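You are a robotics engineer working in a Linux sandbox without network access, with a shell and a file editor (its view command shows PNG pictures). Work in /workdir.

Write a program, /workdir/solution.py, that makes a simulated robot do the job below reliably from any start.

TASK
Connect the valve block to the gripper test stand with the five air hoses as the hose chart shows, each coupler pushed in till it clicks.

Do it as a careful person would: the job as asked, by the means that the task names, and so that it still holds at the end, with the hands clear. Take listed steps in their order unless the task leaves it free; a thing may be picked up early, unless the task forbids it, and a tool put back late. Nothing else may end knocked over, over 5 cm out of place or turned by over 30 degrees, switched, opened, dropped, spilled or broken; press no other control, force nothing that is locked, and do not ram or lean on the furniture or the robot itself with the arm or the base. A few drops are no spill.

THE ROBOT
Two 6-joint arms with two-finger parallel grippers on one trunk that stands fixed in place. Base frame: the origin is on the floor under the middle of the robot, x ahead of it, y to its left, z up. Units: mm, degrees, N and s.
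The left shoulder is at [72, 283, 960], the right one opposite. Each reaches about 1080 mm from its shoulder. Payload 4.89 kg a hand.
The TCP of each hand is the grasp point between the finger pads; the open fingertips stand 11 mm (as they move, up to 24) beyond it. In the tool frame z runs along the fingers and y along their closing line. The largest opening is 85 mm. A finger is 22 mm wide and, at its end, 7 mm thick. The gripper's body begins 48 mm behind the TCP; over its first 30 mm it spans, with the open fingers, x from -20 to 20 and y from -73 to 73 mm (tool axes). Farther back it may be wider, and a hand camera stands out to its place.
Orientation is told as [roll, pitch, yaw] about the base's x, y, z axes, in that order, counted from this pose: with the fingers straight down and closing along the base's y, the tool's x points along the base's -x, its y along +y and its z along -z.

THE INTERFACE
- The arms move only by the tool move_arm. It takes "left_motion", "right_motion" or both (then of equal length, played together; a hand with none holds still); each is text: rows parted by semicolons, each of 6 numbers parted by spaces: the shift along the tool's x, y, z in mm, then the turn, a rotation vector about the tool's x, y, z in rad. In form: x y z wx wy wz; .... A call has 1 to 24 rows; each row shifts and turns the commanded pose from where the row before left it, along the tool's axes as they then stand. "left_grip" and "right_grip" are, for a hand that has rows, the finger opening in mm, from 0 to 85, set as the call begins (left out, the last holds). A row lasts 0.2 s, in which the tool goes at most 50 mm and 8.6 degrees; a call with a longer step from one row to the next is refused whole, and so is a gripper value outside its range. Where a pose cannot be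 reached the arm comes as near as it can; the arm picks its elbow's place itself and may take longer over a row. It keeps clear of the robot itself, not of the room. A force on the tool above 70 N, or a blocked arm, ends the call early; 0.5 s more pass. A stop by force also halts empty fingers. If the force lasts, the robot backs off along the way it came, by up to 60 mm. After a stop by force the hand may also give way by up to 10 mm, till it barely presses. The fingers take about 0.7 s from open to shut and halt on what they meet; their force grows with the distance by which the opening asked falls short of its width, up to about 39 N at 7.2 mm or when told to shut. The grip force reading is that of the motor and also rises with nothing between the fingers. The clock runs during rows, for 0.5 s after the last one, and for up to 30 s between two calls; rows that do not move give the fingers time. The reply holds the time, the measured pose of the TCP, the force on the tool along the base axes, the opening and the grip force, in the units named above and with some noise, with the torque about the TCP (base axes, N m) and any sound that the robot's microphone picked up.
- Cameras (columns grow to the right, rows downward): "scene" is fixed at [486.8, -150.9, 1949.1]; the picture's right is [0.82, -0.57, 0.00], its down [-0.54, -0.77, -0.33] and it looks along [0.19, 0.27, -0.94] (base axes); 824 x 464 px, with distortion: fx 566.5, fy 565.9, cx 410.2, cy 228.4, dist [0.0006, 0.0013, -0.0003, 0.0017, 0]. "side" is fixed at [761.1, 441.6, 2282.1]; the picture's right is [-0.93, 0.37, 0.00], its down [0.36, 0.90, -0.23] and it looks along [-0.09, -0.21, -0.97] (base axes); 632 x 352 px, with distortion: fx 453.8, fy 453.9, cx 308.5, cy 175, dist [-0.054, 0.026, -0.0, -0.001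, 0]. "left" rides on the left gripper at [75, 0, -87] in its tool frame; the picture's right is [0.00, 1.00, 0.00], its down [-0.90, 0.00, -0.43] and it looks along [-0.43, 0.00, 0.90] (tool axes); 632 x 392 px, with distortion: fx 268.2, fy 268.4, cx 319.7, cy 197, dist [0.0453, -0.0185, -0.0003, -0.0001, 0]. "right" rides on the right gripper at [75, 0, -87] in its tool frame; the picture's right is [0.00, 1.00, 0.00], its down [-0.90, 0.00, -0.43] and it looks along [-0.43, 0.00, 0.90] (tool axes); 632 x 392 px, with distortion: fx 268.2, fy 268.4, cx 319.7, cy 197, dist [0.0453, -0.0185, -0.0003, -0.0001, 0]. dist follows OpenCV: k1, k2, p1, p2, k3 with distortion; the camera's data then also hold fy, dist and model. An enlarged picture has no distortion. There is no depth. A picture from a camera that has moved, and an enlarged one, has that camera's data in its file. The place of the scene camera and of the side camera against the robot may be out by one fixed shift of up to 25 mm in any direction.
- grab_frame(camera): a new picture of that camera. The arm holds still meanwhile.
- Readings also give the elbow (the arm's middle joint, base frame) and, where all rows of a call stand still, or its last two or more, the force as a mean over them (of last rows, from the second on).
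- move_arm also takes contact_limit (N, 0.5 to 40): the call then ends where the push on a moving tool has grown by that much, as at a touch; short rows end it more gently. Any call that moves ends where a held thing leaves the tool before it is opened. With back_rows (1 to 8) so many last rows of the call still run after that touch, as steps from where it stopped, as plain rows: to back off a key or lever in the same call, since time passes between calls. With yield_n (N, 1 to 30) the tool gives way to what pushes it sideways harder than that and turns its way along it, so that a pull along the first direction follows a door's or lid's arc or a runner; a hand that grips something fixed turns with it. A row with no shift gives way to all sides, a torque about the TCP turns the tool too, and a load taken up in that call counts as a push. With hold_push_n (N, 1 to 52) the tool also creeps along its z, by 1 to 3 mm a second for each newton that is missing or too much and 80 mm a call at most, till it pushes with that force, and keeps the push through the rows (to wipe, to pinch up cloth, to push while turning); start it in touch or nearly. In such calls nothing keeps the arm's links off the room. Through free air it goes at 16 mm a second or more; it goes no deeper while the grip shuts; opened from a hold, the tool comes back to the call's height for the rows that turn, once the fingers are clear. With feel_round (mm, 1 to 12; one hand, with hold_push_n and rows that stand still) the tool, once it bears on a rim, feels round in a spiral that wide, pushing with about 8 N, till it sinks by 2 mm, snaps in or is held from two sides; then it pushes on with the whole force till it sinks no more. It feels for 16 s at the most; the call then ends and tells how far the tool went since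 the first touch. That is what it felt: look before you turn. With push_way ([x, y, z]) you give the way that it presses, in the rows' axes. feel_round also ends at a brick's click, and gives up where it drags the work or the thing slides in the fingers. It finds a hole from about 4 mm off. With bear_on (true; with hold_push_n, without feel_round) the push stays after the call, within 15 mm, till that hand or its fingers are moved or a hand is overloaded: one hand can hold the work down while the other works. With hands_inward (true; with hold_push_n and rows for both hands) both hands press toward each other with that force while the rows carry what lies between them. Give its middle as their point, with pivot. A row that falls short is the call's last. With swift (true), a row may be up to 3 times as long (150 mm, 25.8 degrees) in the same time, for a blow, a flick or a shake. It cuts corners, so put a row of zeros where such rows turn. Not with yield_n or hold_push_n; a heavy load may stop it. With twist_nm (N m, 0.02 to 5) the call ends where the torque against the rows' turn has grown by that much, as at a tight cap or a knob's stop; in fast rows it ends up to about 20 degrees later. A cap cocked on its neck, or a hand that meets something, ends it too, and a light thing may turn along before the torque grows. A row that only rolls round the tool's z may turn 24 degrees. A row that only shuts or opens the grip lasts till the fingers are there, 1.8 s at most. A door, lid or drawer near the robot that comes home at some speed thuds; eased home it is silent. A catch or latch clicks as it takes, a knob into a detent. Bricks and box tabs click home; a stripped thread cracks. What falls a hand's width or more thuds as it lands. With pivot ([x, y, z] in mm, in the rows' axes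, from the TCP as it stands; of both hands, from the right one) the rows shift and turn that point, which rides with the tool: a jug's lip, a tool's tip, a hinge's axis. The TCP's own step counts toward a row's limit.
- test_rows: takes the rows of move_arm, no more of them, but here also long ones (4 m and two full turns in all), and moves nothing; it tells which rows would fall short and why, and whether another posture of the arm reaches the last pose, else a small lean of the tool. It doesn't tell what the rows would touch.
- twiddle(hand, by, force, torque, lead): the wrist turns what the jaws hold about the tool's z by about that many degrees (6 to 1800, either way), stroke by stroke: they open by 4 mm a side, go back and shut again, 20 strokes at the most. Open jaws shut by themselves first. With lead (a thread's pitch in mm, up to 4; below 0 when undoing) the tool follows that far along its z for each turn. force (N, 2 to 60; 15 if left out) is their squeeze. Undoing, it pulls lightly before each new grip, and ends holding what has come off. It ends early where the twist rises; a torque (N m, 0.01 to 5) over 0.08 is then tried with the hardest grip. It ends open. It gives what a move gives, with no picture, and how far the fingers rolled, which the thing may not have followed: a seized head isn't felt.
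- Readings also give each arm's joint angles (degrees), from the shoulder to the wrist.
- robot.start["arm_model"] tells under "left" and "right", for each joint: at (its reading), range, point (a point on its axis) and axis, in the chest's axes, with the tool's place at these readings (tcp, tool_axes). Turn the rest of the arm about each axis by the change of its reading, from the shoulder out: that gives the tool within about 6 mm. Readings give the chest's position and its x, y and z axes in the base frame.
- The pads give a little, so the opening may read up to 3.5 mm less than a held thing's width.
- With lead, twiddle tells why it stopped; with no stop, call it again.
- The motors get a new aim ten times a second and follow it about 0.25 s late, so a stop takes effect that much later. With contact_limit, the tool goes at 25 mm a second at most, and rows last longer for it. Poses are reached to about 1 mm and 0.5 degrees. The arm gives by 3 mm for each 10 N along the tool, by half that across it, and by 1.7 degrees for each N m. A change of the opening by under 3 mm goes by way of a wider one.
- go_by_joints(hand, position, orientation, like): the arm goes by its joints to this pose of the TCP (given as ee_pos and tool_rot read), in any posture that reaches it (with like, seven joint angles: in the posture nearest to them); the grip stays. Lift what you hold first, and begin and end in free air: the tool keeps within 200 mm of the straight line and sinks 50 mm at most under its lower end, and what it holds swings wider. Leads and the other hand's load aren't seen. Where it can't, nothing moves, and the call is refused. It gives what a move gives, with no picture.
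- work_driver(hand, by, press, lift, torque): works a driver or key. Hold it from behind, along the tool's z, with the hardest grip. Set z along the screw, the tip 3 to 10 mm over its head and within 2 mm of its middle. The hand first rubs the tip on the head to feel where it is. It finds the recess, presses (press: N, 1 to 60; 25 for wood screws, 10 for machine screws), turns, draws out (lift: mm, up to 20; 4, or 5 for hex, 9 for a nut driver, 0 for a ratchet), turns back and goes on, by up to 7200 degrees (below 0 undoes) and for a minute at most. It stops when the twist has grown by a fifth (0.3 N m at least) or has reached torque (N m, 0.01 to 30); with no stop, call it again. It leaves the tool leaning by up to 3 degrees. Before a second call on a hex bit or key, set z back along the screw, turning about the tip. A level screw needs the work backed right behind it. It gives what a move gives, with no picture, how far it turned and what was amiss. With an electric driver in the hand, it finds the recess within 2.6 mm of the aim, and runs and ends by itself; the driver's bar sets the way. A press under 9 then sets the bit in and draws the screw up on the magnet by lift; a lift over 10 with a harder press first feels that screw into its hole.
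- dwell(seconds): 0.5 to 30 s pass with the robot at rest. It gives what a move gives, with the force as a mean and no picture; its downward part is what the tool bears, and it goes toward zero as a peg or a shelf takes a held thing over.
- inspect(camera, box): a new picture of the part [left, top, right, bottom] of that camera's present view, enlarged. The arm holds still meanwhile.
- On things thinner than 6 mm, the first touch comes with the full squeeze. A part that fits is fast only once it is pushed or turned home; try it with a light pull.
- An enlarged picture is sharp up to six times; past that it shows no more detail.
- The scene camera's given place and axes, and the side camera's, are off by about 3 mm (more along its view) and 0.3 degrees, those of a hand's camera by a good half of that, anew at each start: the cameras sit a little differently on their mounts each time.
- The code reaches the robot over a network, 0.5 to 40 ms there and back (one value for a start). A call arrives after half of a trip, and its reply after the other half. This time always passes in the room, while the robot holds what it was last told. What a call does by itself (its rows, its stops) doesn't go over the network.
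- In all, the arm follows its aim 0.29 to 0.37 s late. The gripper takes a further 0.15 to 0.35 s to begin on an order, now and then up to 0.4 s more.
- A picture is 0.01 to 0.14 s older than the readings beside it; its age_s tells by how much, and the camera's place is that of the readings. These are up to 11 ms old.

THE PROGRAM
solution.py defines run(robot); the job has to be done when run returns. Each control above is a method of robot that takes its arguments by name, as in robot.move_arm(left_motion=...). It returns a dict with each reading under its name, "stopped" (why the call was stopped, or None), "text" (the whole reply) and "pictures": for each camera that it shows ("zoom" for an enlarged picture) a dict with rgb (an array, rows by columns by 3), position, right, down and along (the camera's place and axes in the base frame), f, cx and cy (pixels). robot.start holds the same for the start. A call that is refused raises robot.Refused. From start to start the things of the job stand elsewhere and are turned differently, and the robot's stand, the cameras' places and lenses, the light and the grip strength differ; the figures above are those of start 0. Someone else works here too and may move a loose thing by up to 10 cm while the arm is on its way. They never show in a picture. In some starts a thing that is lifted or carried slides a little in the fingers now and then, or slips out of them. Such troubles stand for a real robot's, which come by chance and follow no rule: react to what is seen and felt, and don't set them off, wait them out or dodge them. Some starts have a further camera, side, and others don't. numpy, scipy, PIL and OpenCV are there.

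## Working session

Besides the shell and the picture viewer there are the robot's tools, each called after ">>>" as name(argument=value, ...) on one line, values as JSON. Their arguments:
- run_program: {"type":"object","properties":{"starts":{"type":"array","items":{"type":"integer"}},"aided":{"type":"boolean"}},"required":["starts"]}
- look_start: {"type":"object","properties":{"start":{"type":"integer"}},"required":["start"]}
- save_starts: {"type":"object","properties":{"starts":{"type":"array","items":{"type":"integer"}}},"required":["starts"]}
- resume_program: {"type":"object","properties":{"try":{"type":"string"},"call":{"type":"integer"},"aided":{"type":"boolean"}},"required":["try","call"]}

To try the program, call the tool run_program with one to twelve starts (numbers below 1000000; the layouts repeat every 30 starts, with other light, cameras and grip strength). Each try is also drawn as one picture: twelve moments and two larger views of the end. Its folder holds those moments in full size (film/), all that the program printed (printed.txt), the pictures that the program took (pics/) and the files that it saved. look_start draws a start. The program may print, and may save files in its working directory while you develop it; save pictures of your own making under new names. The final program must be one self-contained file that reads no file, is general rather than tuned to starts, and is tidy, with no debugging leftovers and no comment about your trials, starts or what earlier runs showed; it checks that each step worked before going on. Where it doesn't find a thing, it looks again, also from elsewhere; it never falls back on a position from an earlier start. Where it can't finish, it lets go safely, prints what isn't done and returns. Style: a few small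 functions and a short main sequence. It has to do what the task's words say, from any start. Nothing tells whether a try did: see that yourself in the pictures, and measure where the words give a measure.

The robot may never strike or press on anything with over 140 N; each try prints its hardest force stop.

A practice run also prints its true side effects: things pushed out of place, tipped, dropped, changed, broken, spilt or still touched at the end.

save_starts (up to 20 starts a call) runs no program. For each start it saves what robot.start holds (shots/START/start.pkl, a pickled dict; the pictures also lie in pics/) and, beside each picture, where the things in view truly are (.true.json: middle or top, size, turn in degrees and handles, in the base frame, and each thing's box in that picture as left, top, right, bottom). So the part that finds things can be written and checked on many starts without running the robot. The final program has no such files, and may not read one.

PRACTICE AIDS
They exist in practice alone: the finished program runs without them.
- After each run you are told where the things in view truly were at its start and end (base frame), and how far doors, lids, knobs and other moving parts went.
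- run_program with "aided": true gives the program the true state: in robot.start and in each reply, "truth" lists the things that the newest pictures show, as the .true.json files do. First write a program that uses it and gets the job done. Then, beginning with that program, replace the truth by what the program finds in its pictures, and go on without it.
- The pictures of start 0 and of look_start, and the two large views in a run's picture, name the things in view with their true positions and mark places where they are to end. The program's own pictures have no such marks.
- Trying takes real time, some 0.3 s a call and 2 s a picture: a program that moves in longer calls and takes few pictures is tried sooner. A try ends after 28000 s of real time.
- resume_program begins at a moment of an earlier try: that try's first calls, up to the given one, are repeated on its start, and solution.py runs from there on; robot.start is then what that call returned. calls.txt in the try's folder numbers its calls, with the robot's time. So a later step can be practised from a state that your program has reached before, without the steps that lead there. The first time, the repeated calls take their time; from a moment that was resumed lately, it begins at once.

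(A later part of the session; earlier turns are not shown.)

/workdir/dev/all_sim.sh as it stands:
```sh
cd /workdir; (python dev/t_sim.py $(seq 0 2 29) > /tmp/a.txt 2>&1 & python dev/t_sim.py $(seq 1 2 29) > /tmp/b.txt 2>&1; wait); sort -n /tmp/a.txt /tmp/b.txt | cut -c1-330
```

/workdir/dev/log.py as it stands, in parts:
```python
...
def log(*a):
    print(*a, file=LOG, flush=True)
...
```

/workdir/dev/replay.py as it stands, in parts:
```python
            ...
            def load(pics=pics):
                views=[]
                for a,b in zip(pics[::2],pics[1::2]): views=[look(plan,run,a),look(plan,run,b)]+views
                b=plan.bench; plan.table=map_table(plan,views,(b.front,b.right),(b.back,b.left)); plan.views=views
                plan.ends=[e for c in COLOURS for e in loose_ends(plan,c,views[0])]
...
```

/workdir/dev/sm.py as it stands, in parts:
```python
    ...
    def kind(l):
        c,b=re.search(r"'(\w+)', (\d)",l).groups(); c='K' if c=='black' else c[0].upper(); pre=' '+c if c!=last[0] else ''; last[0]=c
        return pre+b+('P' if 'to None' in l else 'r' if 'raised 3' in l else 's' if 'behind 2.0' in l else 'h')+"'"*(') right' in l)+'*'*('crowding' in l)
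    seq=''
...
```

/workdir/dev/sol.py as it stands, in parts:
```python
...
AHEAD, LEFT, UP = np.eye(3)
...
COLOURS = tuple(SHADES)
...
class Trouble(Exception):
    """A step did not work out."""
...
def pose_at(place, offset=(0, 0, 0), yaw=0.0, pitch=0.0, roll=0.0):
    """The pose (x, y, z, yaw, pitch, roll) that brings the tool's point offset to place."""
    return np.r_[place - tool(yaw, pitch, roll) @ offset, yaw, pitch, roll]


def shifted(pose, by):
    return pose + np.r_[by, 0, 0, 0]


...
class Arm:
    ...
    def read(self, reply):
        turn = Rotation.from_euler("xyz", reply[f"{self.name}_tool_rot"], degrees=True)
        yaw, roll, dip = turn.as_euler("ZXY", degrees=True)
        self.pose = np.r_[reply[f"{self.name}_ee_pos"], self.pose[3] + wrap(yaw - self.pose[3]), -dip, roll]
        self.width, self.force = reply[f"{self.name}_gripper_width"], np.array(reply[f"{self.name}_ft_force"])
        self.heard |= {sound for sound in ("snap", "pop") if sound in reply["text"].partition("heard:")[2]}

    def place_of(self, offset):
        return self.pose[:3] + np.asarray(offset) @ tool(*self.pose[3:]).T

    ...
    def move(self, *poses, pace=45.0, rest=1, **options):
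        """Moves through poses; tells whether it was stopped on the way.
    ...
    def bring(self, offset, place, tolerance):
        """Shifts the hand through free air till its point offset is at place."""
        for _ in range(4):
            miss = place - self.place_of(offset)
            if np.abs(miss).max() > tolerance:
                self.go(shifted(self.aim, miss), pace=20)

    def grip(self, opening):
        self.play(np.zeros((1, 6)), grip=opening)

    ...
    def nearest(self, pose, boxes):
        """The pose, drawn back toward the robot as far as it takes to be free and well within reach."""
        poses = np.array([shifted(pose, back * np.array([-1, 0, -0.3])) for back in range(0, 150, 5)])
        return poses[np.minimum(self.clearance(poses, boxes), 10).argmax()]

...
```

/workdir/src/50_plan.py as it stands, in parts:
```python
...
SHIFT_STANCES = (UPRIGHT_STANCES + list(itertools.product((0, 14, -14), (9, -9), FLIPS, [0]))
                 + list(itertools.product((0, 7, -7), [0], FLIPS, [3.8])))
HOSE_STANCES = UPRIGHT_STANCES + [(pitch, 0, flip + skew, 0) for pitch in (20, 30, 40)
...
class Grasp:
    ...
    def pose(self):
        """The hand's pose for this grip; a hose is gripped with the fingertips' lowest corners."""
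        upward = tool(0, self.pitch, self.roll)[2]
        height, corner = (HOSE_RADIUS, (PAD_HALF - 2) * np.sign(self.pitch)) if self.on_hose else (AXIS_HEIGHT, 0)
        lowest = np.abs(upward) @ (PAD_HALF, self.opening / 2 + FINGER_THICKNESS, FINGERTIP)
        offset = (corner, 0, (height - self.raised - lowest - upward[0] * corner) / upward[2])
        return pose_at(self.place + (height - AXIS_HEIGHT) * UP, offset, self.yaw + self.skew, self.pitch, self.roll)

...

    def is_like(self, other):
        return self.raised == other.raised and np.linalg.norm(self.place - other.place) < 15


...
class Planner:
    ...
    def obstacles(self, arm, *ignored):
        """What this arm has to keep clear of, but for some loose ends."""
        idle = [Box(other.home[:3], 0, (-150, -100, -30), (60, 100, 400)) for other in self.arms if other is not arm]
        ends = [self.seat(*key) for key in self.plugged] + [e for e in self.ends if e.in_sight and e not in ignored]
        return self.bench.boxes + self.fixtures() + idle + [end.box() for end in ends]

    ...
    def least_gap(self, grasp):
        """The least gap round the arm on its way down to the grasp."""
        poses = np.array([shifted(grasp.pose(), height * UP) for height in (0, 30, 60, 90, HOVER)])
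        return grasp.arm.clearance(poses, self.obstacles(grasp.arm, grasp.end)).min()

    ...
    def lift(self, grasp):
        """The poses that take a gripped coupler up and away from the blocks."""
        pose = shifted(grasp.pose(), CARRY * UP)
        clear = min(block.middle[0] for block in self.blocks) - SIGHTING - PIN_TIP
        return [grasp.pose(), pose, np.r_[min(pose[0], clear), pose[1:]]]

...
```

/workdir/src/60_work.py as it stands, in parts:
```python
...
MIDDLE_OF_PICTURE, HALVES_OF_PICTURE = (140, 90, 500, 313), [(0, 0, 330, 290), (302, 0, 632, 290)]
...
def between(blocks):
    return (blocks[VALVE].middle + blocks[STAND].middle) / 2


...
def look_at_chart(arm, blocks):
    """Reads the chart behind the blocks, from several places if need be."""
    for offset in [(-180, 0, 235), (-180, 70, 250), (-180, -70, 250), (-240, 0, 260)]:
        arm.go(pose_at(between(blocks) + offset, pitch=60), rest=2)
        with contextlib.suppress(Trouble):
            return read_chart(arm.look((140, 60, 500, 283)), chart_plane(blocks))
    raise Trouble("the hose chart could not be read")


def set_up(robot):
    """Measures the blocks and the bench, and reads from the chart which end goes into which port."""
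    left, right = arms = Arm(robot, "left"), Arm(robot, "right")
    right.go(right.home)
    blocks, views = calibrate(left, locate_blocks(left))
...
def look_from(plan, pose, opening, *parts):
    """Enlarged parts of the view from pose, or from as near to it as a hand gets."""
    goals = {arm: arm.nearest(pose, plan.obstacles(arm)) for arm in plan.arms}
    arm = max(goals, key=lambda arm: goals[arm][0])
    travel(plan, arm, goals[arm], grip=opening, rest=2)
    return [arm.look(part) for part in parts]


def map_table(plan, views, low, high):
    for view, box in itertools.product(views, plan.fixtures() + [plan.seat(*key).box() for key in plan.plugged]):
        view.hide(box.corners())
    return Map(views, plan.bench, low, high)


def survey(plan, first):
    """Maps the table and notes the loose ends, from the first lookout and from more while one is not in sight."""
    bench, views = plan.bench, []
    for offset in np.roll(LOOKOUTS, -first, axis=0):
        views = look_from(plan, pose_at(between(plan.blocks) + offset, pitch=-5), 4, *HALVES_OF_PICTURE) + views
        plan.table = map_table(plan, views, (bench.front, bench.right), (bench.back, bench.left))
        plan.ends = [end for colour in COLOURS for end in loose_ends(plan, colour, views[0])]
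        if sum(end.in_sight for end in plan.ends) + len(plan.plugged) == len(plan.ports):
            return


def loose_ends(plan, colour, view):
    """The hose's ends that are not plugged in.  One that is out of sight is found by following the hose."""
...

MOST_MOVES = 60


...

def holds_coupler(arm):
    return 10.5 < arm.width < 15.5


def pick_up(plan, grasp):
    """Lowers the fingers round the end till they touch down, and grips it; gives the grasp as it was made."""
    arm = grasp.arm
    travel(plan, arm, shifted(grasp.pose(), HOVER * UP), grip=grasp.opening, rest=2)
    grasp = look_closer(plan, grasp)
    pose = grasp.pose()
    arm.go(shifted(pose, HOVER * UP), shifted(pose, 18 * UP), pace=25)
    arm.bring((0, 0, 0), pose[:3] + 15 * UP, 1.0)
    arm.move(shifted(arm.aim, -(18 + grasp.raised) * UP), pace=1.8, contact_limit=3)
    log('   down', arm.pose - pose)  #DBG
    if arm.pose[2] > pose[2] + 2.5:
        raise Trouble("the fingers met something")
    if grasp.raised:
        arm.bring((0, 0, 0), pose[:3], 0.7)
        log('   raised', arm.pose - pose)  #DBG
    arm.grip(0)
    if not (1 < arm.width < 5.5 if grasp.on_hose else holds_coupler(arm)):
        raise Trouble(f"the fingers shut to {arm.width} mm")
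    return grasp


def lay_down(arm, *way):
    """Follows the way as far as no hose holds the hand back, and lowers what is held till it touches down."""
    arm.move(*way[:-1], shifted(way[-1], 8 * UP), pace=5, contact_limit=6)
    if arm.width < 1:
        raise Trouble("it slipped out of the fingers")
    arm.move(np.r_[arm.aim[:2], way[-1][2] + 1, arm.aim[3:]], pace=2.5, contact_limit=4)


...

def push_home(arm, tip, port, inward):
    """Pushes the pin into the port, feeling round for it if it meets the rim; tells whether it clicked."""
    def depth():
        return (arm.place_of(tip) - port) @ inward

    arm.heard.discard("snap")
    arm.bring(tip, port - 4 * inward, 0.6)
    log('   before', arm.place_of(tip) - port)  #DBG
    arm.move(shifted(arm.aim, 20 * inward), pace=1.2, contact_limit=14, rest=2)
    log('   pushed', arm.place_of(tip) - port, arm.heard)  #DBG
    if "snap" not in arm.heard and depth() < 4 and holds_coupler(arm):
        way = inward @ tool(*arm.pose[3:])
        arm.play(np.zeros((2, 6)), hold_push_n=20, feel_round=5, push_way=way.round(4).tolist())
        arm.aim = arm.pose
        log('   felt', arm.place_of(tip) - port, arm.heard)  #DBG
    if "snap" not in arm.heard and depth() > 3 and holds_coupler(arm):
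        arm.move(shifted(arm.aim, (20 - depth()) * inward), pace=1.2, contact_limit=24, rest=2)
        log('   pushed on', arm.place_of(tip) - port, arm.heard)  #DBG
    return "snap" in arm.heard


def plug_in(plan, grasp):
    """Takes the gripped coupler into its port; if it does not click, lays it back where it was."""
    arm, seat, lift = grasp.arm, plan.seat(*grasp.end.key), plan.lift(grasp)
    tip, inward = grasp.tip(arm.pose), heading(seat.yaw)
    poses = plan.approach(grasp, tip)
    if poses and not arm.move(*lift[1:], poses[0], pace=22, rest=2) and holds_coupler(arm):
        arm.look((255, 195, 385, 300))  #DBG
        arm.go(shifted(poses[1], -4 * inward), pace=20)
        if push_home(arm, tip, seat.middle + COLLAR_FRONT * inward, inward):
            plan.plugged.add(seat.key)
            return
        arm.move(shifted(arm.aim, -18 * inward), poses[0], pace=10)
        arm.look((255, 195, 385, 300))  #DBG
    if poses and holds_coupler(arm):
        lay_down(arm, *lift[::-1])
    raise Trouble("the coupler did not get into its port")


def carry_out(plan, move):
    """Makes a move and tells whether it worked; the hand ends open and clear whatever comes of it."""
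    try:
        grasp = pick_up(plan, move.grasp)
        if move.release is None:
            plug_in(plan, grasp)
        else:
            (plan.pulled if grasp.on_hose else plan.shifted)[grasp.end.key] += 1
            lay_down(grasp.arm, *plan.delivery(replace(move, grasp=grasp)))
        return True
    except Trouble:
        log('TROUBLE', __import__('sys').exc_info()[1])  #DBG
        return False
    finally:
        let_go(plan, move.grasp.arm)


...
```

```bash
cd /workdir; tail -8 runs/020_start68/log.txt | cut -c1-420; python - <<'E'
import pickle,numpy as np
np.set_printoptions(precision=2,suppress=True,linewidth=200)
import glob
for f in sorted(glob.glob('shots/*/start.pkl'))[:1]:
    s=pickle.load(open(f,'rb'))
    print(f,s['chest position'])
    for k in ('left','right'):
        for kk,v in s['arm_model'][k].items(): print(k,kk,np.array(v).tolist() if kk!='note' else v)
for f in sorted(glob.glob('shots/*/start.pkl'))[:30]:
    s=pickle.load(open(f,'rb')); print(f,s['chest position'],s['arm_model']['left']['point'][0],s['arm_model']['right']['point'][0], s['left_ee_pos'],s['right_ee_pos'])
E
grep -h "fell short\|at its end\|out of reach" runs/0[12]*/log.txt | cut -c1-330 | head -30
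```

```text
  [34] t=58 l rows=12 {'left_grip': 4} [660.0, 60.7, 1226.0] [0.1, 4.9, -0.1] f [-0.12, 0.07, 0.42] w 4.7 0.0 head pan, tilt: [5.9, 42.1]
  [35] picture 16 left [0, 0, 330, 290]
  [36] picture 17 left [302, 0, 632, 290]
  [37] t=67 l rows=11  [348.6, 319.5, 1278.7] [-0.1, 0.1, -0.2] f [0.1, 0.8, 1.0] w 4.7 0.1 head pan, tilt: [5.9, 42.1]
  [38] t=71 r rows=20 {'right_grip': 4} [633.0, 11.8, 1248.1] [0.3, 3.7, 0.1] f [0.3, -0.2, 0.2] w 3.8 0.2 right hand out of reach, approached as far as the arm can: row 14 (row 14: joint 3 at its end (1 is at the sho head pan, tilt: [5.9, 42.1]
  [39] t=75 r rows=15  [349.1, -518.4, 1280.6] [0.2, -0.1, -0.3] f [0.3, -0.4, 0.9] w 3.8 0.0 head pan, tilt: [5.9, 42.1]
  [40] t=76 l rows=2  [350.6, 320.5, 1280.5] [0.0, 0.1, -0.2] f [-0.5, -0.4, 1.0] w 4.7 0.1 head pan, tilt: [5.9, 42.1]
DONE 0
shots/0/start.pkl [0.0, -0.1, 960.1]
left at [-4.92, -2.35, 0.0, 80.0, 77.64, 90.0, -4.93]
left range [[-170.0, 170.0], [-95.0, 112.0], [0.0, 0.0], [2.0, 164.0], [-66.0, 273.0], [-170.0, 170.0], [-175.0, 175.0]]
left point [[60.0, 420.0, 0.0], [71.8, 282.5, 0.0], [71.8, 282.5, 0.0], [43.2, 411.5, 424.6], [424.7, 444.4, 508.5], [435.6, 317.8, 508.5], [535.2, 326.4, 408.5]]
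left axis [[0.0, 0.0, -1.0], [-0.0858, 0.9963, 0.0], [0.0, 0.0, 0.0], [-0.0858, 0.9963, 0.0], [0.0858, -0.9963, 0.0], [0.9963, 0.0858, 0.0], [0.0, 0.0, 1.0]]
left slides [False, False, False, False, False, False, False]
left tcp [535.2, 326.4, 266.5]
left tool_axes [[-1.0, 0.0001, 0.0], [0.0002, 1.0, 0.0], [0.0, 0.0, -1.0]]
right at [21.47, -0.64, 0.0, 80.78, 80.14, 90.0, 21.48]
right range [[-170.0, 170.0], [-95.0, 112.0], [0.0, 0.0], [2.0, 164.0], [-66.0, 273.0], [-170.0, 170.0], [-175.0, 175.0]]
right point [[60.0, -420.0, 0.0], [9.5, -291.6, 0.0], [9.5, -291.6, 0.0], [53.0, -415.2, 425.0], [412.4, -273.9, 492.1], [365.9, -155.7, 492.1], [459.0, -119.1, 392.1]]
right axis [[0.0, 0.0, 1.0], [-0.366, 0.9306, 0.0], [0.0, 0.0, 0.0], [-0.366, 0.9306, 0.0], [0.366, -0.9306, 0.0], [-0.9306, -0.366, -0.0001], [0.0001, 0.0001, -1.0]]
right slides [False, False, False, False, False, False, False]
right tcp [459.0, -119.1, 250.1]
right tool_axes [[-1.0, 0.0002, -0.0001], [0.0002, 1.0, 0.0001], [0.0001, 0.0001, -1.0]]
shots/0/start.pkl [0.0, -0.1, 960.1] [60.0, 420.0, 0.0] [60.0, -420.0, 0.0] [535.1, 326.4, 1226.6] [459.0, -119.2, 1210.1]
shots/1/start.pkl [-0.1, -0.0, 960.0] [60.0, 420.0, 0.0] [60.0, -420.0, 0.0] [483.7, 283.4, 1230.7] [385.9, -40.1, 1197.0]
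shots/10/start.pkl [0.0, 0.1, 960.0] [60.0, 420.0, 0.0] [60.0, -420.0, 0.0] [425.1, 210.3, 1260.4] [464.7, -94.9, 1164.6]
shots/1000/start.pkl [0.0, 0.0, 960.0] [60.0, 420.0, 0.0] [60.0, -420.0, 0.0] [448.0, 336.9, 1152.4] [537.5, -159.6, 1173.6]
shots/11/start.pkl [-0.0, 0.2, 960.0] [60.0, 420.0, 0.0] [60.0, -420.0, 0.0] [458.4, 322.9, 1234.0] [386.7, -31.1, 1227.2]
shots/12/start.pkl [-0.1, -0.0, 959.9] [60.0, 420.0, 0.0] [60.0, -420.0, 0.0] [496.1, 327.8, 1176.7] [383.0, -62.4, 1225.8]
shots/13/start.pkl [-0.2, -0.0, 960.1] [60.0, 420.0, 0.0] [60.0, -420.0, 0.0] [484.0, 283.1, 1173.5] [464.5, -97.4, 1157.1]
shots/14/start.pkl [-0.1, 0.1, 960.1] [60.0, 420.0, 0.0] [60.0, -420.0, 0.0] [508.0, 316.6, 1190.7] [380.1, -77.5, 1234.6]
shots/15/start.pkl [0.1, 0.2, 959.9] [60.0, 420.0, 0.0] [60.0, -420.0, 0.0] [491.9, 268.5, 1204.1] [449.9, -149.5, 1228.2]
shots/16/start.pkl [-0.1, 0.1, 959.9] [60.0, 420.0, 0.0] [60.0, -420.0, 0.0] [488.2, 275.3, 1203.9] [383.7, -57.9, 1253.3]
shots/17/start.pkl [-0.1, -0.1, 960.2] [60.0, 420.0, 0.0] [60.0, -420.0, 0.0] [479.1, 365.0, 1231.5] [451.0, -146.4, 1234.5]
shots/18/start.pkl [0.0, -0.0, 960.1] [60.0, 420.0, 0.0] [60.0, -420.0, 0.0] [474.2, 299.2, 1217.8] [462.8, -103.9, 1200.5]
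shots/19/start.pkl [0.2, 0.0, 960.1] [60.0, 420.0, 0.0] [60.0, -420.0, 0.0] [538.4, 479.3, 1231.1] [387.6, -20.5, 1231.6]
shots/2/start.pkl [0.0, -0.0, 959.9] [60.0, 420.0, 0.0] [60.0, -420.0, 0.0] [542.5, 355.4, 1174.9] [378.2, -87.9, 1224.1]
shots/20/start.pkl [0.1, 0.0, 960.0] [60.0, 420.0, 0.0] [60.0, -420.0, 0.0] [485.6, 280.0, 1236.1] [383.3, -61.3, 1222.9]
shots/2001/start.pkl [-0.0, -0.0, 959.9] [60.0, 420.0, 0.0] [60.0, -420.0, 0.0] [457.2, 324.3, 1242.2] [373.9, -104.0, 1236.4]
shots/21/start.pkl [0.1, 0.1, 960.0] [60.0, 420.0, 0.0] [60.0, -420.0, 0.0] [478.5, 291.8, 1250.5] [447.8, -156.4, 1218.7]
shots/22/start.pkl [-0.1, -0.0, 960.2] [60.0, 420.0, 0.0] [60.0, -420.0, 0.0] [548.6, 275.6, 1201.5] [534.4, -169.9, 1160.2]
shots/23/start.pkl [0.1, 0.1, 960.2] [60.0, 420.0, 0.0] [60.0, -420.0, 0.0] [486.7, 278.0, 1231.6] [464.1, -97.8, 1176.2]
shots/24/start.pkl [-0.1, 0.0, 960.0] [60.0, 420.0, 0.0] [60.0, -420.0, 0.0] [459.5, 320.9, 1242.3] [377.1, -90.1, 1253.0]
shots/25/start.pkl [0.1, 0.1, 960.0] [60.0, 420.0, 0.0] [60.0, -420.0, 0.0] [576.9, 490.5, 1195.9] [386.0, -40.3, 1245.5]
shots/26/start.pkl [-0.1, 0.0, 959.9] [60.0, 420.0, 0.0] [60.0, -420.0, 0.0] [467.9, 308.6, 1173.5] [467.2, -80.5, 1195.5]
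shots/27/start.pkl [-0.1, -0.0, 959.9] [60.0, 420.0, 0.0] [60.0, -420.0, 0.0] [486.9, 277.9, 1157.3] [462.6, -104.4, 1179.2]
shots/28/start.pkl [0.0, -0.0, 960.0] [60.0, 420.0, 0.0] [60.0, -420.0, 0.0] [438.0, 349.8, 1250.4] [387.3, -23.9, 1183.0]
shots/29/start.pkl [0.0, -0.0, 960.3] [60.0, 420.0, 0.0] [60.0, -420.0, 0.0] [533.2, 418.0, 1155.7] [384.9, -46.8, 1227.5]
shots/3/start.pkl [-0.1, 0.1, 960.1] [60.0, 420.0, 0.0] [60.0, -420.0, 0.0] [466.7, 310.4, 1221.4] [382.4, -65.4, 1246.5]
shots/30/start.pkl [0.1, 0.1, 960.1] [60.0, 420.0, 0.0] [60.0, -420.0, 0.0] [564.5, 417.0, 1152.0] [456.5, -128.2, 1221.3]
shots/30002/start.pkl [0.0, -0.0, 960.1] [60.0, 420.0, 0.0] [60.0, -420.0, 0.0] [424.0, 366.5, 1187.6] [468.6, -73.5, 1193.5]
shots/31/start.pkl [0.1, -0.0, 960.0] [60.0, 420.0, 0.0] [60.0, -420.0, 0.0] [447.3, 337.7, 1187.0] [385.6, -44.0, 1205.1]
shots/32/start.pkl [0.0, 0.0, 959.9] [60.0, 420.0, 0.0] [60.0, -420.0, 0.0] [543.1, 467.0, 1164.4] [386.1, -40.5, 1203.1]
  [38] t=71 r rows=20 {'right_grip': 4} [633.0, 11.8, 1248.1] [0.3, 3.7, 0.1] f [0.3, -0.2, 0.2] w 3.8 0.2 right hand out of reach, approached as far as the arm can: row 14 (row 14: joint 3 at its end (1 is at the sho head pan, tilt: [5.9, 42.1]
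  [192] t=430 r rows=20 {'right_grip': 4} [634.0, 10.8, 1247.1] [0.2, 3.7, -0.1] f [-0.6, -1.1, 0.3] w 2.9 0.1 right hand out of reach, approached as far as the arm can: row 14 (row 14: joint 3 at its end (1 is at the sho head pan, tilt: [7.0, 42.0]
  [194] t=423 r rows=20 {'right_grip': 4} [630.8, 12.7, 1248.6] [0.2, 3.7, 0.2] f [-0.2, 0.1, 0.1] w 5.0 0.1 right hand out of reach, approached as far as the arm can: row 14 (row 14: joint 3 at its end (1 is at the sho
  [151] t=334 r rows=20 {'right_grip': 4} [630.9, 12.9, 1250.2] [0.3, 3.5, 0.0] f [0.0, -0.3, -0.2] w 3.6 0.1 right hand out of reach, approached as far as the arm can: row 14 (row 14: joint 3 at its end (1 is at the sho
  [74] t=166 r rows=20 {'right_grip': 4} [635.5, 6.5, 1249.2] [0.0, 3.5, 0.0] f [-0.2, -0.6, 0.3] w 2.8 0.0 right hand out of reach, approached as far as the arm can: row 14 (row 14: joint 3 at its end (1 is at the sho
```

```bash
cd /workdir; cp -r src /tmp/src_020; python - <<'E'
import re
p='src/60_work.py'; s=open(p).read()
def rep(a,b):
    global s
    assert s.count(a)==1,(s.count(a),a); s=s.replace(a,b)
rep('''    goals = {arm: arm.nearest(pose, plan.obstacles(arm)) for arm in plan.arms}
    arm = max(goals, key=lambda arm: goals[arm][0])
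''','''    goals = {arm: arm.nearest(pose, plan.obstacles(arm)) for arm in plan.arms}
    arm = max(goals, key=lambda arm: (arm.least_gap([goals[arm]], plan.obstacles(arm)) > 0,
                                      goals[arm][0] + 15 * arm.side))
''')
rep('''        views = look_from(plan, pose_at(between(plan.blocks) + offset, pitch=-5), 4, *HALVES_OF_PICTURE) + views
        plan.table = map_table(plan, views, (bench.front, bench.right), (bench.back, bench.left))
        plan.ends = [end for colour in COLOURS for end in loose_ends(plan, colour, views[0])]
        if sum(end.in_sight for end in plan.ends) + len(plan.plugged) == len(plan.ports):
            return
''','''        with contextlib.suppress(Trouble):
            views = look_from(plan, pose_at(between(plan.blocks) + offset, pitch=-5), 4, *HALVES_OF_PICTURE) + views
            plan.table = map_table(plan, views, (bench.front, bench.right), (bench.back, bench.left))
            plan.ends = [end for colour in COLOURS for end in loose_ends(plan, colour, views[0])]
            if sum(end.in_sight for end in plan.ends) + len(plan.plugged) == len(plan.ports):
                return
    if not views:
        raise Trouble("no hand gets to a place from which to see the table")
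''')
rep('''def holds_coupler(arm):
    return 10.5 < arm.width < 15.5


''','')
rep('''    if grasp.raised:
        arm.bring((0, 0, 0), pose[:3], 0.7)
        log('   raised', arm.pose - pose)  #DBG
    arm.grip(0)
    if not (1 < arm.width < 5.5 if grasp.on_hose else holds_coupler(arm)):
''','''    if grasp.raised and arm.pose[2] < pose[2] - grasp.raised / 2:
        arm.bring((0, 0, 0), np.r_[pose[:2], arm.pose[2] + grasp.raised - 0.7], 0.6)
        log('   raised', arm.pose - pose)  #DBG
    arm.grip(LIGHT_GRIP if grasp.raised else 0)
    if not grasp.holds():
''')
rep('''def lay_down(arm, *way):
    """Follows the way as far as no hose holds the hand back, and lowers what is held till it touches down."""
    arm.move(*way[:-1], shifted(way[-1], 8 * UP), pace=5, contact_limit=6)
    if arm.width < 1:
''','''def lay_down(grasp, *way):
    """Follows the way as far as no hose holds the hand back, and lowers what is held till it touches down."""
    arm = grasp.arm
    arm.move(*way[:-1], shifted(way[-1], 8 * UP), pace=5, contact_limit=6)
    if not grasp.holds():
''')
rep('''def push_home(arm, tip, port, inward):
    """Pushes the pin into the port, feeling round for it if it meets the rim; tells whether it clicked."""
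    def depth():
        return (arm.place_of(tip) - port) @ inward

''','''def push_home(grasp, tip, port, inward):
    """Pushes the pin into the port, feeling round for it if it meets the rim; tells whether it clicked.

    A coupler whose hose held its tail off the table sits nose down in the fingers, so one that sticks is levelled.
    """
    arm = grasp.arm

    def depth():
        return (arm.place_of(tip) - port) @ inward

''')
rep('''    if "snap" not in arm.heard and depth() < 4 and holds_coupler(arm):''','''    if "snap" not in arm.heard and depth() < 4 and grasp.holds():''')
rep('''    if "snap" not in arm.heard and depth() > 3 and holds_coupler(arm):
        arm.move(shifted(arm.aim, (20 - depth()) * inward), pace=1.2, contact_limit=24, rest=2)
        log('   pushed on', arm.place_of(tip) - port, arm.heard)  #DBG
''','''    for nose_up in (4, 6, 7):
        if "snap" not in arm.heard and depth() > 3 and grasp.holds():
            levelled = pose_at(arm.place_of(tip), tip, *(arm.aim[3:] + (0, nose_up, 0)))
            arm.move(levelled, shifted(levelled, (20 - depth()) * inward), pace=1.2, contact_limit=24, rest=2)
            log('   pushed on', arm.place_of(tip) - port, arm.heard)  #DBG
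''')
rep('''pace=22, rest=2) and holds_coupler(arm):''','''pace=22, rest=2) and grasp.holds():''')
rep('''if push_home(arm, tip,''','''if push_home(grasp, tip,''')
rep('''    if poses and holds_coupler(arm):
        lay_down(arm, *lift[::-1])''','''    if poses and grasp.holds():
        lay_down(grasp, *lift[::-1])''')
rep('''lay_down(grasp.arm, *plan.delivery''','''lay_down(grasp, *plan.delivery''')
rep('''MOST_MOVES = 60
''','''MOST_MOVES, LIGHT_GRIP = 60, 9.5
''')
open(p,'w').write(s)
p='src/50_plan.py'; s=open(p).read()
rep('''    def is_like(self, other):''','''    def holds(self):
        """Whether the fingers are as far apart as what they grip is thick."""
        return 1 < self.arm.width < 5.5 if self.on_hose else 10.5 < self.arm.width < 15.5

    def is_like(self, other):''')
rep("FLIPS, [3.8])","FLIPS, [3.6])")
open(p,'w').write(s)
E
./mk.sh; cat dev/t_sim.py
```

```text
# kinematic stand-in: real planner, routing and moves on a drawn table
import sys,time; sys.path.insert(0,'dev')
from t_reach import *
import sol
rng=np.random.default_rng(0); sol.log=lambda *a:None
START=pickle.load(open('shots/0/start.pkl','rb'))
class Robot:
    Refused=KeyError; start=START
    def __init__(s): s.p={n:np.array(START[n+'_ee_pos'],float) for n in('left','right')}; s.R={n:tool() for n in s.p}; s.w=dict(left=85,right=85); s.shut=14
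    def move_arm(s,**k):
        n='left' if 'left_motion' in k else 'right'; rows=np.array([r.split() for r in k[n+'_motion'].split(';')],float); assert len(rows)<=24
        text=''
        for r in rows:
            assert np.linalg.norm(r[:3])<=50 and np.degrees(np.linalg.norm(r[3:]))<=8.6
            s.p[n]=s.p[n]+s.R[n]@r[:3]; s.R[n]=s.R[n]@Rotation.from_rotvec(r[3:]).as_matrix()
        s.p[n]=s.p[n]+rng.normal(0,.4,3)
        if n+'_grip' in k: s.w[n]=k[n+'_grip'] or s.shut
        if k.get('contact_limit')==14: text='heard: snap'; s.p[n]-=(6,0,0)
        o=dict(stopped=None,text=text)
        for n in s.p: o.update({n+'_ee_pos':s.p[n],n+'_tool_rot':Rotation.from_matrix(s.R[n]*[-1,1,-1]).as_euler('xyz',degrees=True)+rng.normal(0,.2,3),n+'_gripper_width':s.w[n],n+'_ft_force':[0,0,0]})
        return o
def drawn(plan,W):
    b=plan.bench; m=Map([],b,(b.front,b.right),(b.back,b.left)); m.seen=b.margin(m.places)>6
    for x in plan.fixtures(): m.seen&=x.distance(m.places)>2
    px=lambda p:np.round((p-m.origin)[...,1::-1]).astype(np.int32); ends=[]
    for c in COLOURS:
        e=[plan.seat(c,k) if (c,k) in plan.plugged else End(c,k,*W[c,k]) for k in(0,1)]; cv=hose_curve(*e); im=np.zeros(m.seen.shape,np.float32)
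        d=np.r_[0,np.cumsum(np.linalg.norm(np.diff(cv,axis=0),axis=1))]; cv=np.stack([np.interp(np.arange(0,d[-1],5),d,cv[:,i]) for i in range(3)],1); cv[:,2]=m.origin[2]
        cv2.polylines(im,[px(cv)],False,1,3)
        for x,h in zip(e,(cv,cv[::-1])):
            cv2.fillConvexPoly(im,px(grid(x.middle,heading(x.yaw),np.array([-12,16.]),heading(x.yaw+90),np.array([-6,6.])).reshape(4,3)[[0,1,3,2]]),1)
            if x.key not in plan.plugged: x.hose=h; x.yaw=wound(x.yaw,x.block); x.in_sight=bool(m.at(m.seen.astype(np.float32),x.middle[None,None])[0,0]>.5); ends.append(x)
        m.layers[c]=im
    plan.table,plan.ends=m,ends
def one(s):
    T=truth.couplers(s); face=FACES[s]; plan=world(*face); R=Robot(); plan.arms=[Arm(R,'left'),Arm(R,'right')]
    for a in plan.arms: a.look=lambda *x:None; a.go(a.home)
    for i,(c,j) in enumerate(zip(("red","blue","yellow","green","black"),(1,0,3,4,2))): plan.ports[c,0],plan.ports[c,1]=i,j
    W={}
    for c in COLOURS:
        for k,t in enumerate(sorted([t for t in T if t[0]==c],key=lambda t:-t[1][1])): W[c,k]=(np.r_[t[1][:2],plan.bench.height+6],t[2])
    if len(W)<10: return f'{s} incomplete'
    seq=['']; last=[None]
    def survey(plan,first): look_from(plan,pose_at(between(plan.blocks)+LOOKOUTS[first%3],pitch=-5),4); drawn(plan,W); seq[0]+='_'*(first>0)
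    def check(plan):
        for b in plan.blocks: look_from(plan,pose_at(b.middle+(-85,0,200),CAMERA),85)
    def carry(plan,mv):
        g,r=mv.grasp,mv.release; R.shut=3 if g.on_hose else 14; sol.log=lambda *a: a[0]=='TROUBLE' and seq.__setitem__(0,seq[0]+f'[{a[1]}]'); ok=CO(plan,mv)
        seq[0]+=f' {g.end.colour[:1].upper() if g.end.colour!="black" else "K"}'*(g.end.colour!=last[0]); last[0]=g.end.colour
        seq[0]+=str(g.end.block)+('P' if r is None else 'h' if g.on_hose else 'r' if g.raised else 's')+"'"*(g.arm.name=='right')+'*'*plan.crowding
        if not ok: return False
        if r and g.on_hose:
            y=bearing(g.end.middle-r.place); W[g.end.key]=(r.place+g.behind*heading(y),y)
        elif r: W[g.end.key]=(r.place+g.behind*heading(r.yaw),r.yaw)
        me=End(*g.end.key,*W[g.end.key]) if r else plan.seat(*g.end.key); o=plan.partner(g.end)
        if o.key not in plan.plugged and drag(me,o)>0:
            u=unit((me.tail-o.tail)*(1,1,0)); W[o.key]=(o.middle+u*drag(me,o),o.yaw+.5*wrap(bearing(-u)-o.yaw))
        return True
    sol.survey,sol.check_ports,sol.carry_out,sol.look_closer=survey,check,carry,lambda p,g:g
    try: connect(plan); travel(plan,plan.arms[0],plan.arms[0].home); end='ok'
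    except Trouble as t: end=f'STOP {t} '+' '.join(f'{e.colour}{e.block}:{e.middle[0]-plan.blocks[0].middle[0]:.0f},{e.middle[1]:.0f},{e.yaw:.0f}' for e in plan.ends)
    return f'{s} {face} {seq[0]} {end}'
CO=sol.carry_out
def face_of(s):
    d=pickle.load(open('dev/faces.pk','rb')); return d[s]
if __name__=='__main__':
    FACES=pickle.load(open('dev/faces.pk','rb'))
    for s in map(int,sys.argv[1:]): t=time.time(); print(one(s),round(time.time()-t),flush=True)
```

```bash
cd /workdir; python - <<'E'
p='src/60_work.py'; s=open(p).read()
def rep(a,b):
    global s
    assert s.count(a)==1,(s.count(a),a); s=s.replace(a,b)
rep('''    if not grasp.holds():
        raise Trouble("it slipped out of the fingers")
    arm.move(np.r_[arm.aim[:2], way[-1][2] + 1, arm.aim[3:]], pace=2.5, contact_limit=4)
''','''    if arm.width > 1:
        arm.move(np.r_[arm.aim[:2], way[-1][2] + 1, arm.aim[3:]], pace=2.5, contact_limit=4)
    if not grasp.holds():
        raise Trouble("it slipped out of the fingers")
''')
open(p,'w').write(s)
E
sed -i "s/if n+'_grip' in k: s.w\[n\]=k\[n+'_grip'\] or s.shut/if n+'_grip' in k: s.w[n]=k[n+'_grip'] if k[n+'_grip'] not in (0,9.5) else s.shut/" dev/t_sim.py; sed -i "s/'r' if 'raised 3' in l/'r' if 'raised 3' in l/" dev/sm.py; ./mk.sh; time bash dev/all_sim.sh
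```

```text
0 (100, 0)  B0s1s K0P1P R1s0P1P B0P1P Y0h'0h0s1h1P'0P G1h1s0P1P ok 46
1 (100, 50)  B0s K0P1P R0P1P B1P0P Y0s1h0r1P0P G1s0s0P1P ok 23
2 (50, 50)  B0s K0P1P R0P1P B1P0P Y0s1P0P G1s0P1P ok 16
3 (100, 0)  B0s K0P1P R0P1P B1P'0P Y0s1s0P1P G1s0P1P ok 14
4 (100, 0)  B0s' K0P1P R0P1P B1P'0P Y0s1s0P1P G1s0P1P ok 15
5 (100, 0)  R0P1P B0s K0P1P B1P0P Y0s1P0P G1s0P1P ok 15
6 (50, 50)  B0s R0P1P K0P1P B0P1P Y0s1h0h1P0P G1s0P1P ok 23
7 (100, 100)  R0P1P B0s K0P1P B1P0P Y0s1P0P G1s0P1P ok 15
8 (100, 0)  B0s K0P1P R0P1P Y0s1s0P1P' B1P0P G1h1s0P1P ok 18
9 (100, 0)  B0r1h' K0P1P R0P1P B1P0P Y0s1s'0P1P G1s0h0P1P ok 24
10 (50, 0)  B0s K0P1P R0P1P Y0s1P0P B1P0P G1h1s0s0P1P ok 21
11 (100, 100)  B0s K0P1P R0P1P B1P0P Y0s1P0P G1s0P1P ok 13
12 (100, 0)  B0s K0P1P G1s R0P1P B1P0P G0P1P Y0s1h1P0P ok 18
13 (100, 50)  B1s K0P1P B0s R0P1P B0P1P Y0s1s0P1P G1s0h0P1P ok 22
14 (100, 0)  R1s B1s' K0P1P B0s R0P1P B1P0P Y0s1P0P G1s0s0P1P ok 18
15 (100, 0)  K0P1P R0h0P1P B0s1P0P Y0h0s1h1P0P G1s0s0P1P ok 31
16 (50, 0)  R1s B0s K0P1P R0P1P B1P0P G1s0P1P Y0s1h1P0P ok 19
17 (0, 0)  B0s K1s0P1P R0P1P B1P0P Y0s1P0P G1s0P1P ok 14
18 (100, 100)  K0P1P R0P1P B0s1P0P G1s0P1P Y0s1h1P0P ok 14
19 (0, 100)  B0s K0P1P R0P1P B1P0P Y0s1s0P1P G1s0s0P1P ok 15
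20 (100, 0)  B1s K0P1r1P B0s R0P1P B1P0P Y0s1h1P0P G1s0P1P ok 22
21 (50, 0)  B0s K0P1P R0P1P B1P0P Y0s1h0r1P0P G1s0P1P ok 18
22 (100, 0)  R0s K1r' B0P1P K0P1P R0P1P Y0s1h1P0P G1s0P1P ok 20
23 (100, 0)  K0P1P R0s B0P1P R0P1P Y0s1s0P1P' G1s0P1P ok 16
24 (100, 0)  R0P1P B0s K0P1P B1P0P Y0s1P0P G1h1s0s0P1P ok 21
25 (100, 50)  B0s1s K0P1P R0P1P B0P1P Y0h0s1h1P0P G1s0s0P1P ok 28
26 (100, 0)  B1s K0s R0P1P K1h B0P1P K0P1r'1P Y0s1s0P1P' G1s0P1P ok 22
27 (100, 0)  B1s' K0P1P R0P1P B0r1P0P Y1P0P G1s0P1P ok 18
28 (100, 100)  B0s K0P1P B1s R0P1P B0P1P Y0s1P0P G1s0P1P ok 23
29 (0, 100)  R0s K1r B0P1P K0P1P R0P1P Y0s1P0P G1s0P1P ok 16
real	5m19.969s
user	7m25.152s
sys	2m9.294s
```

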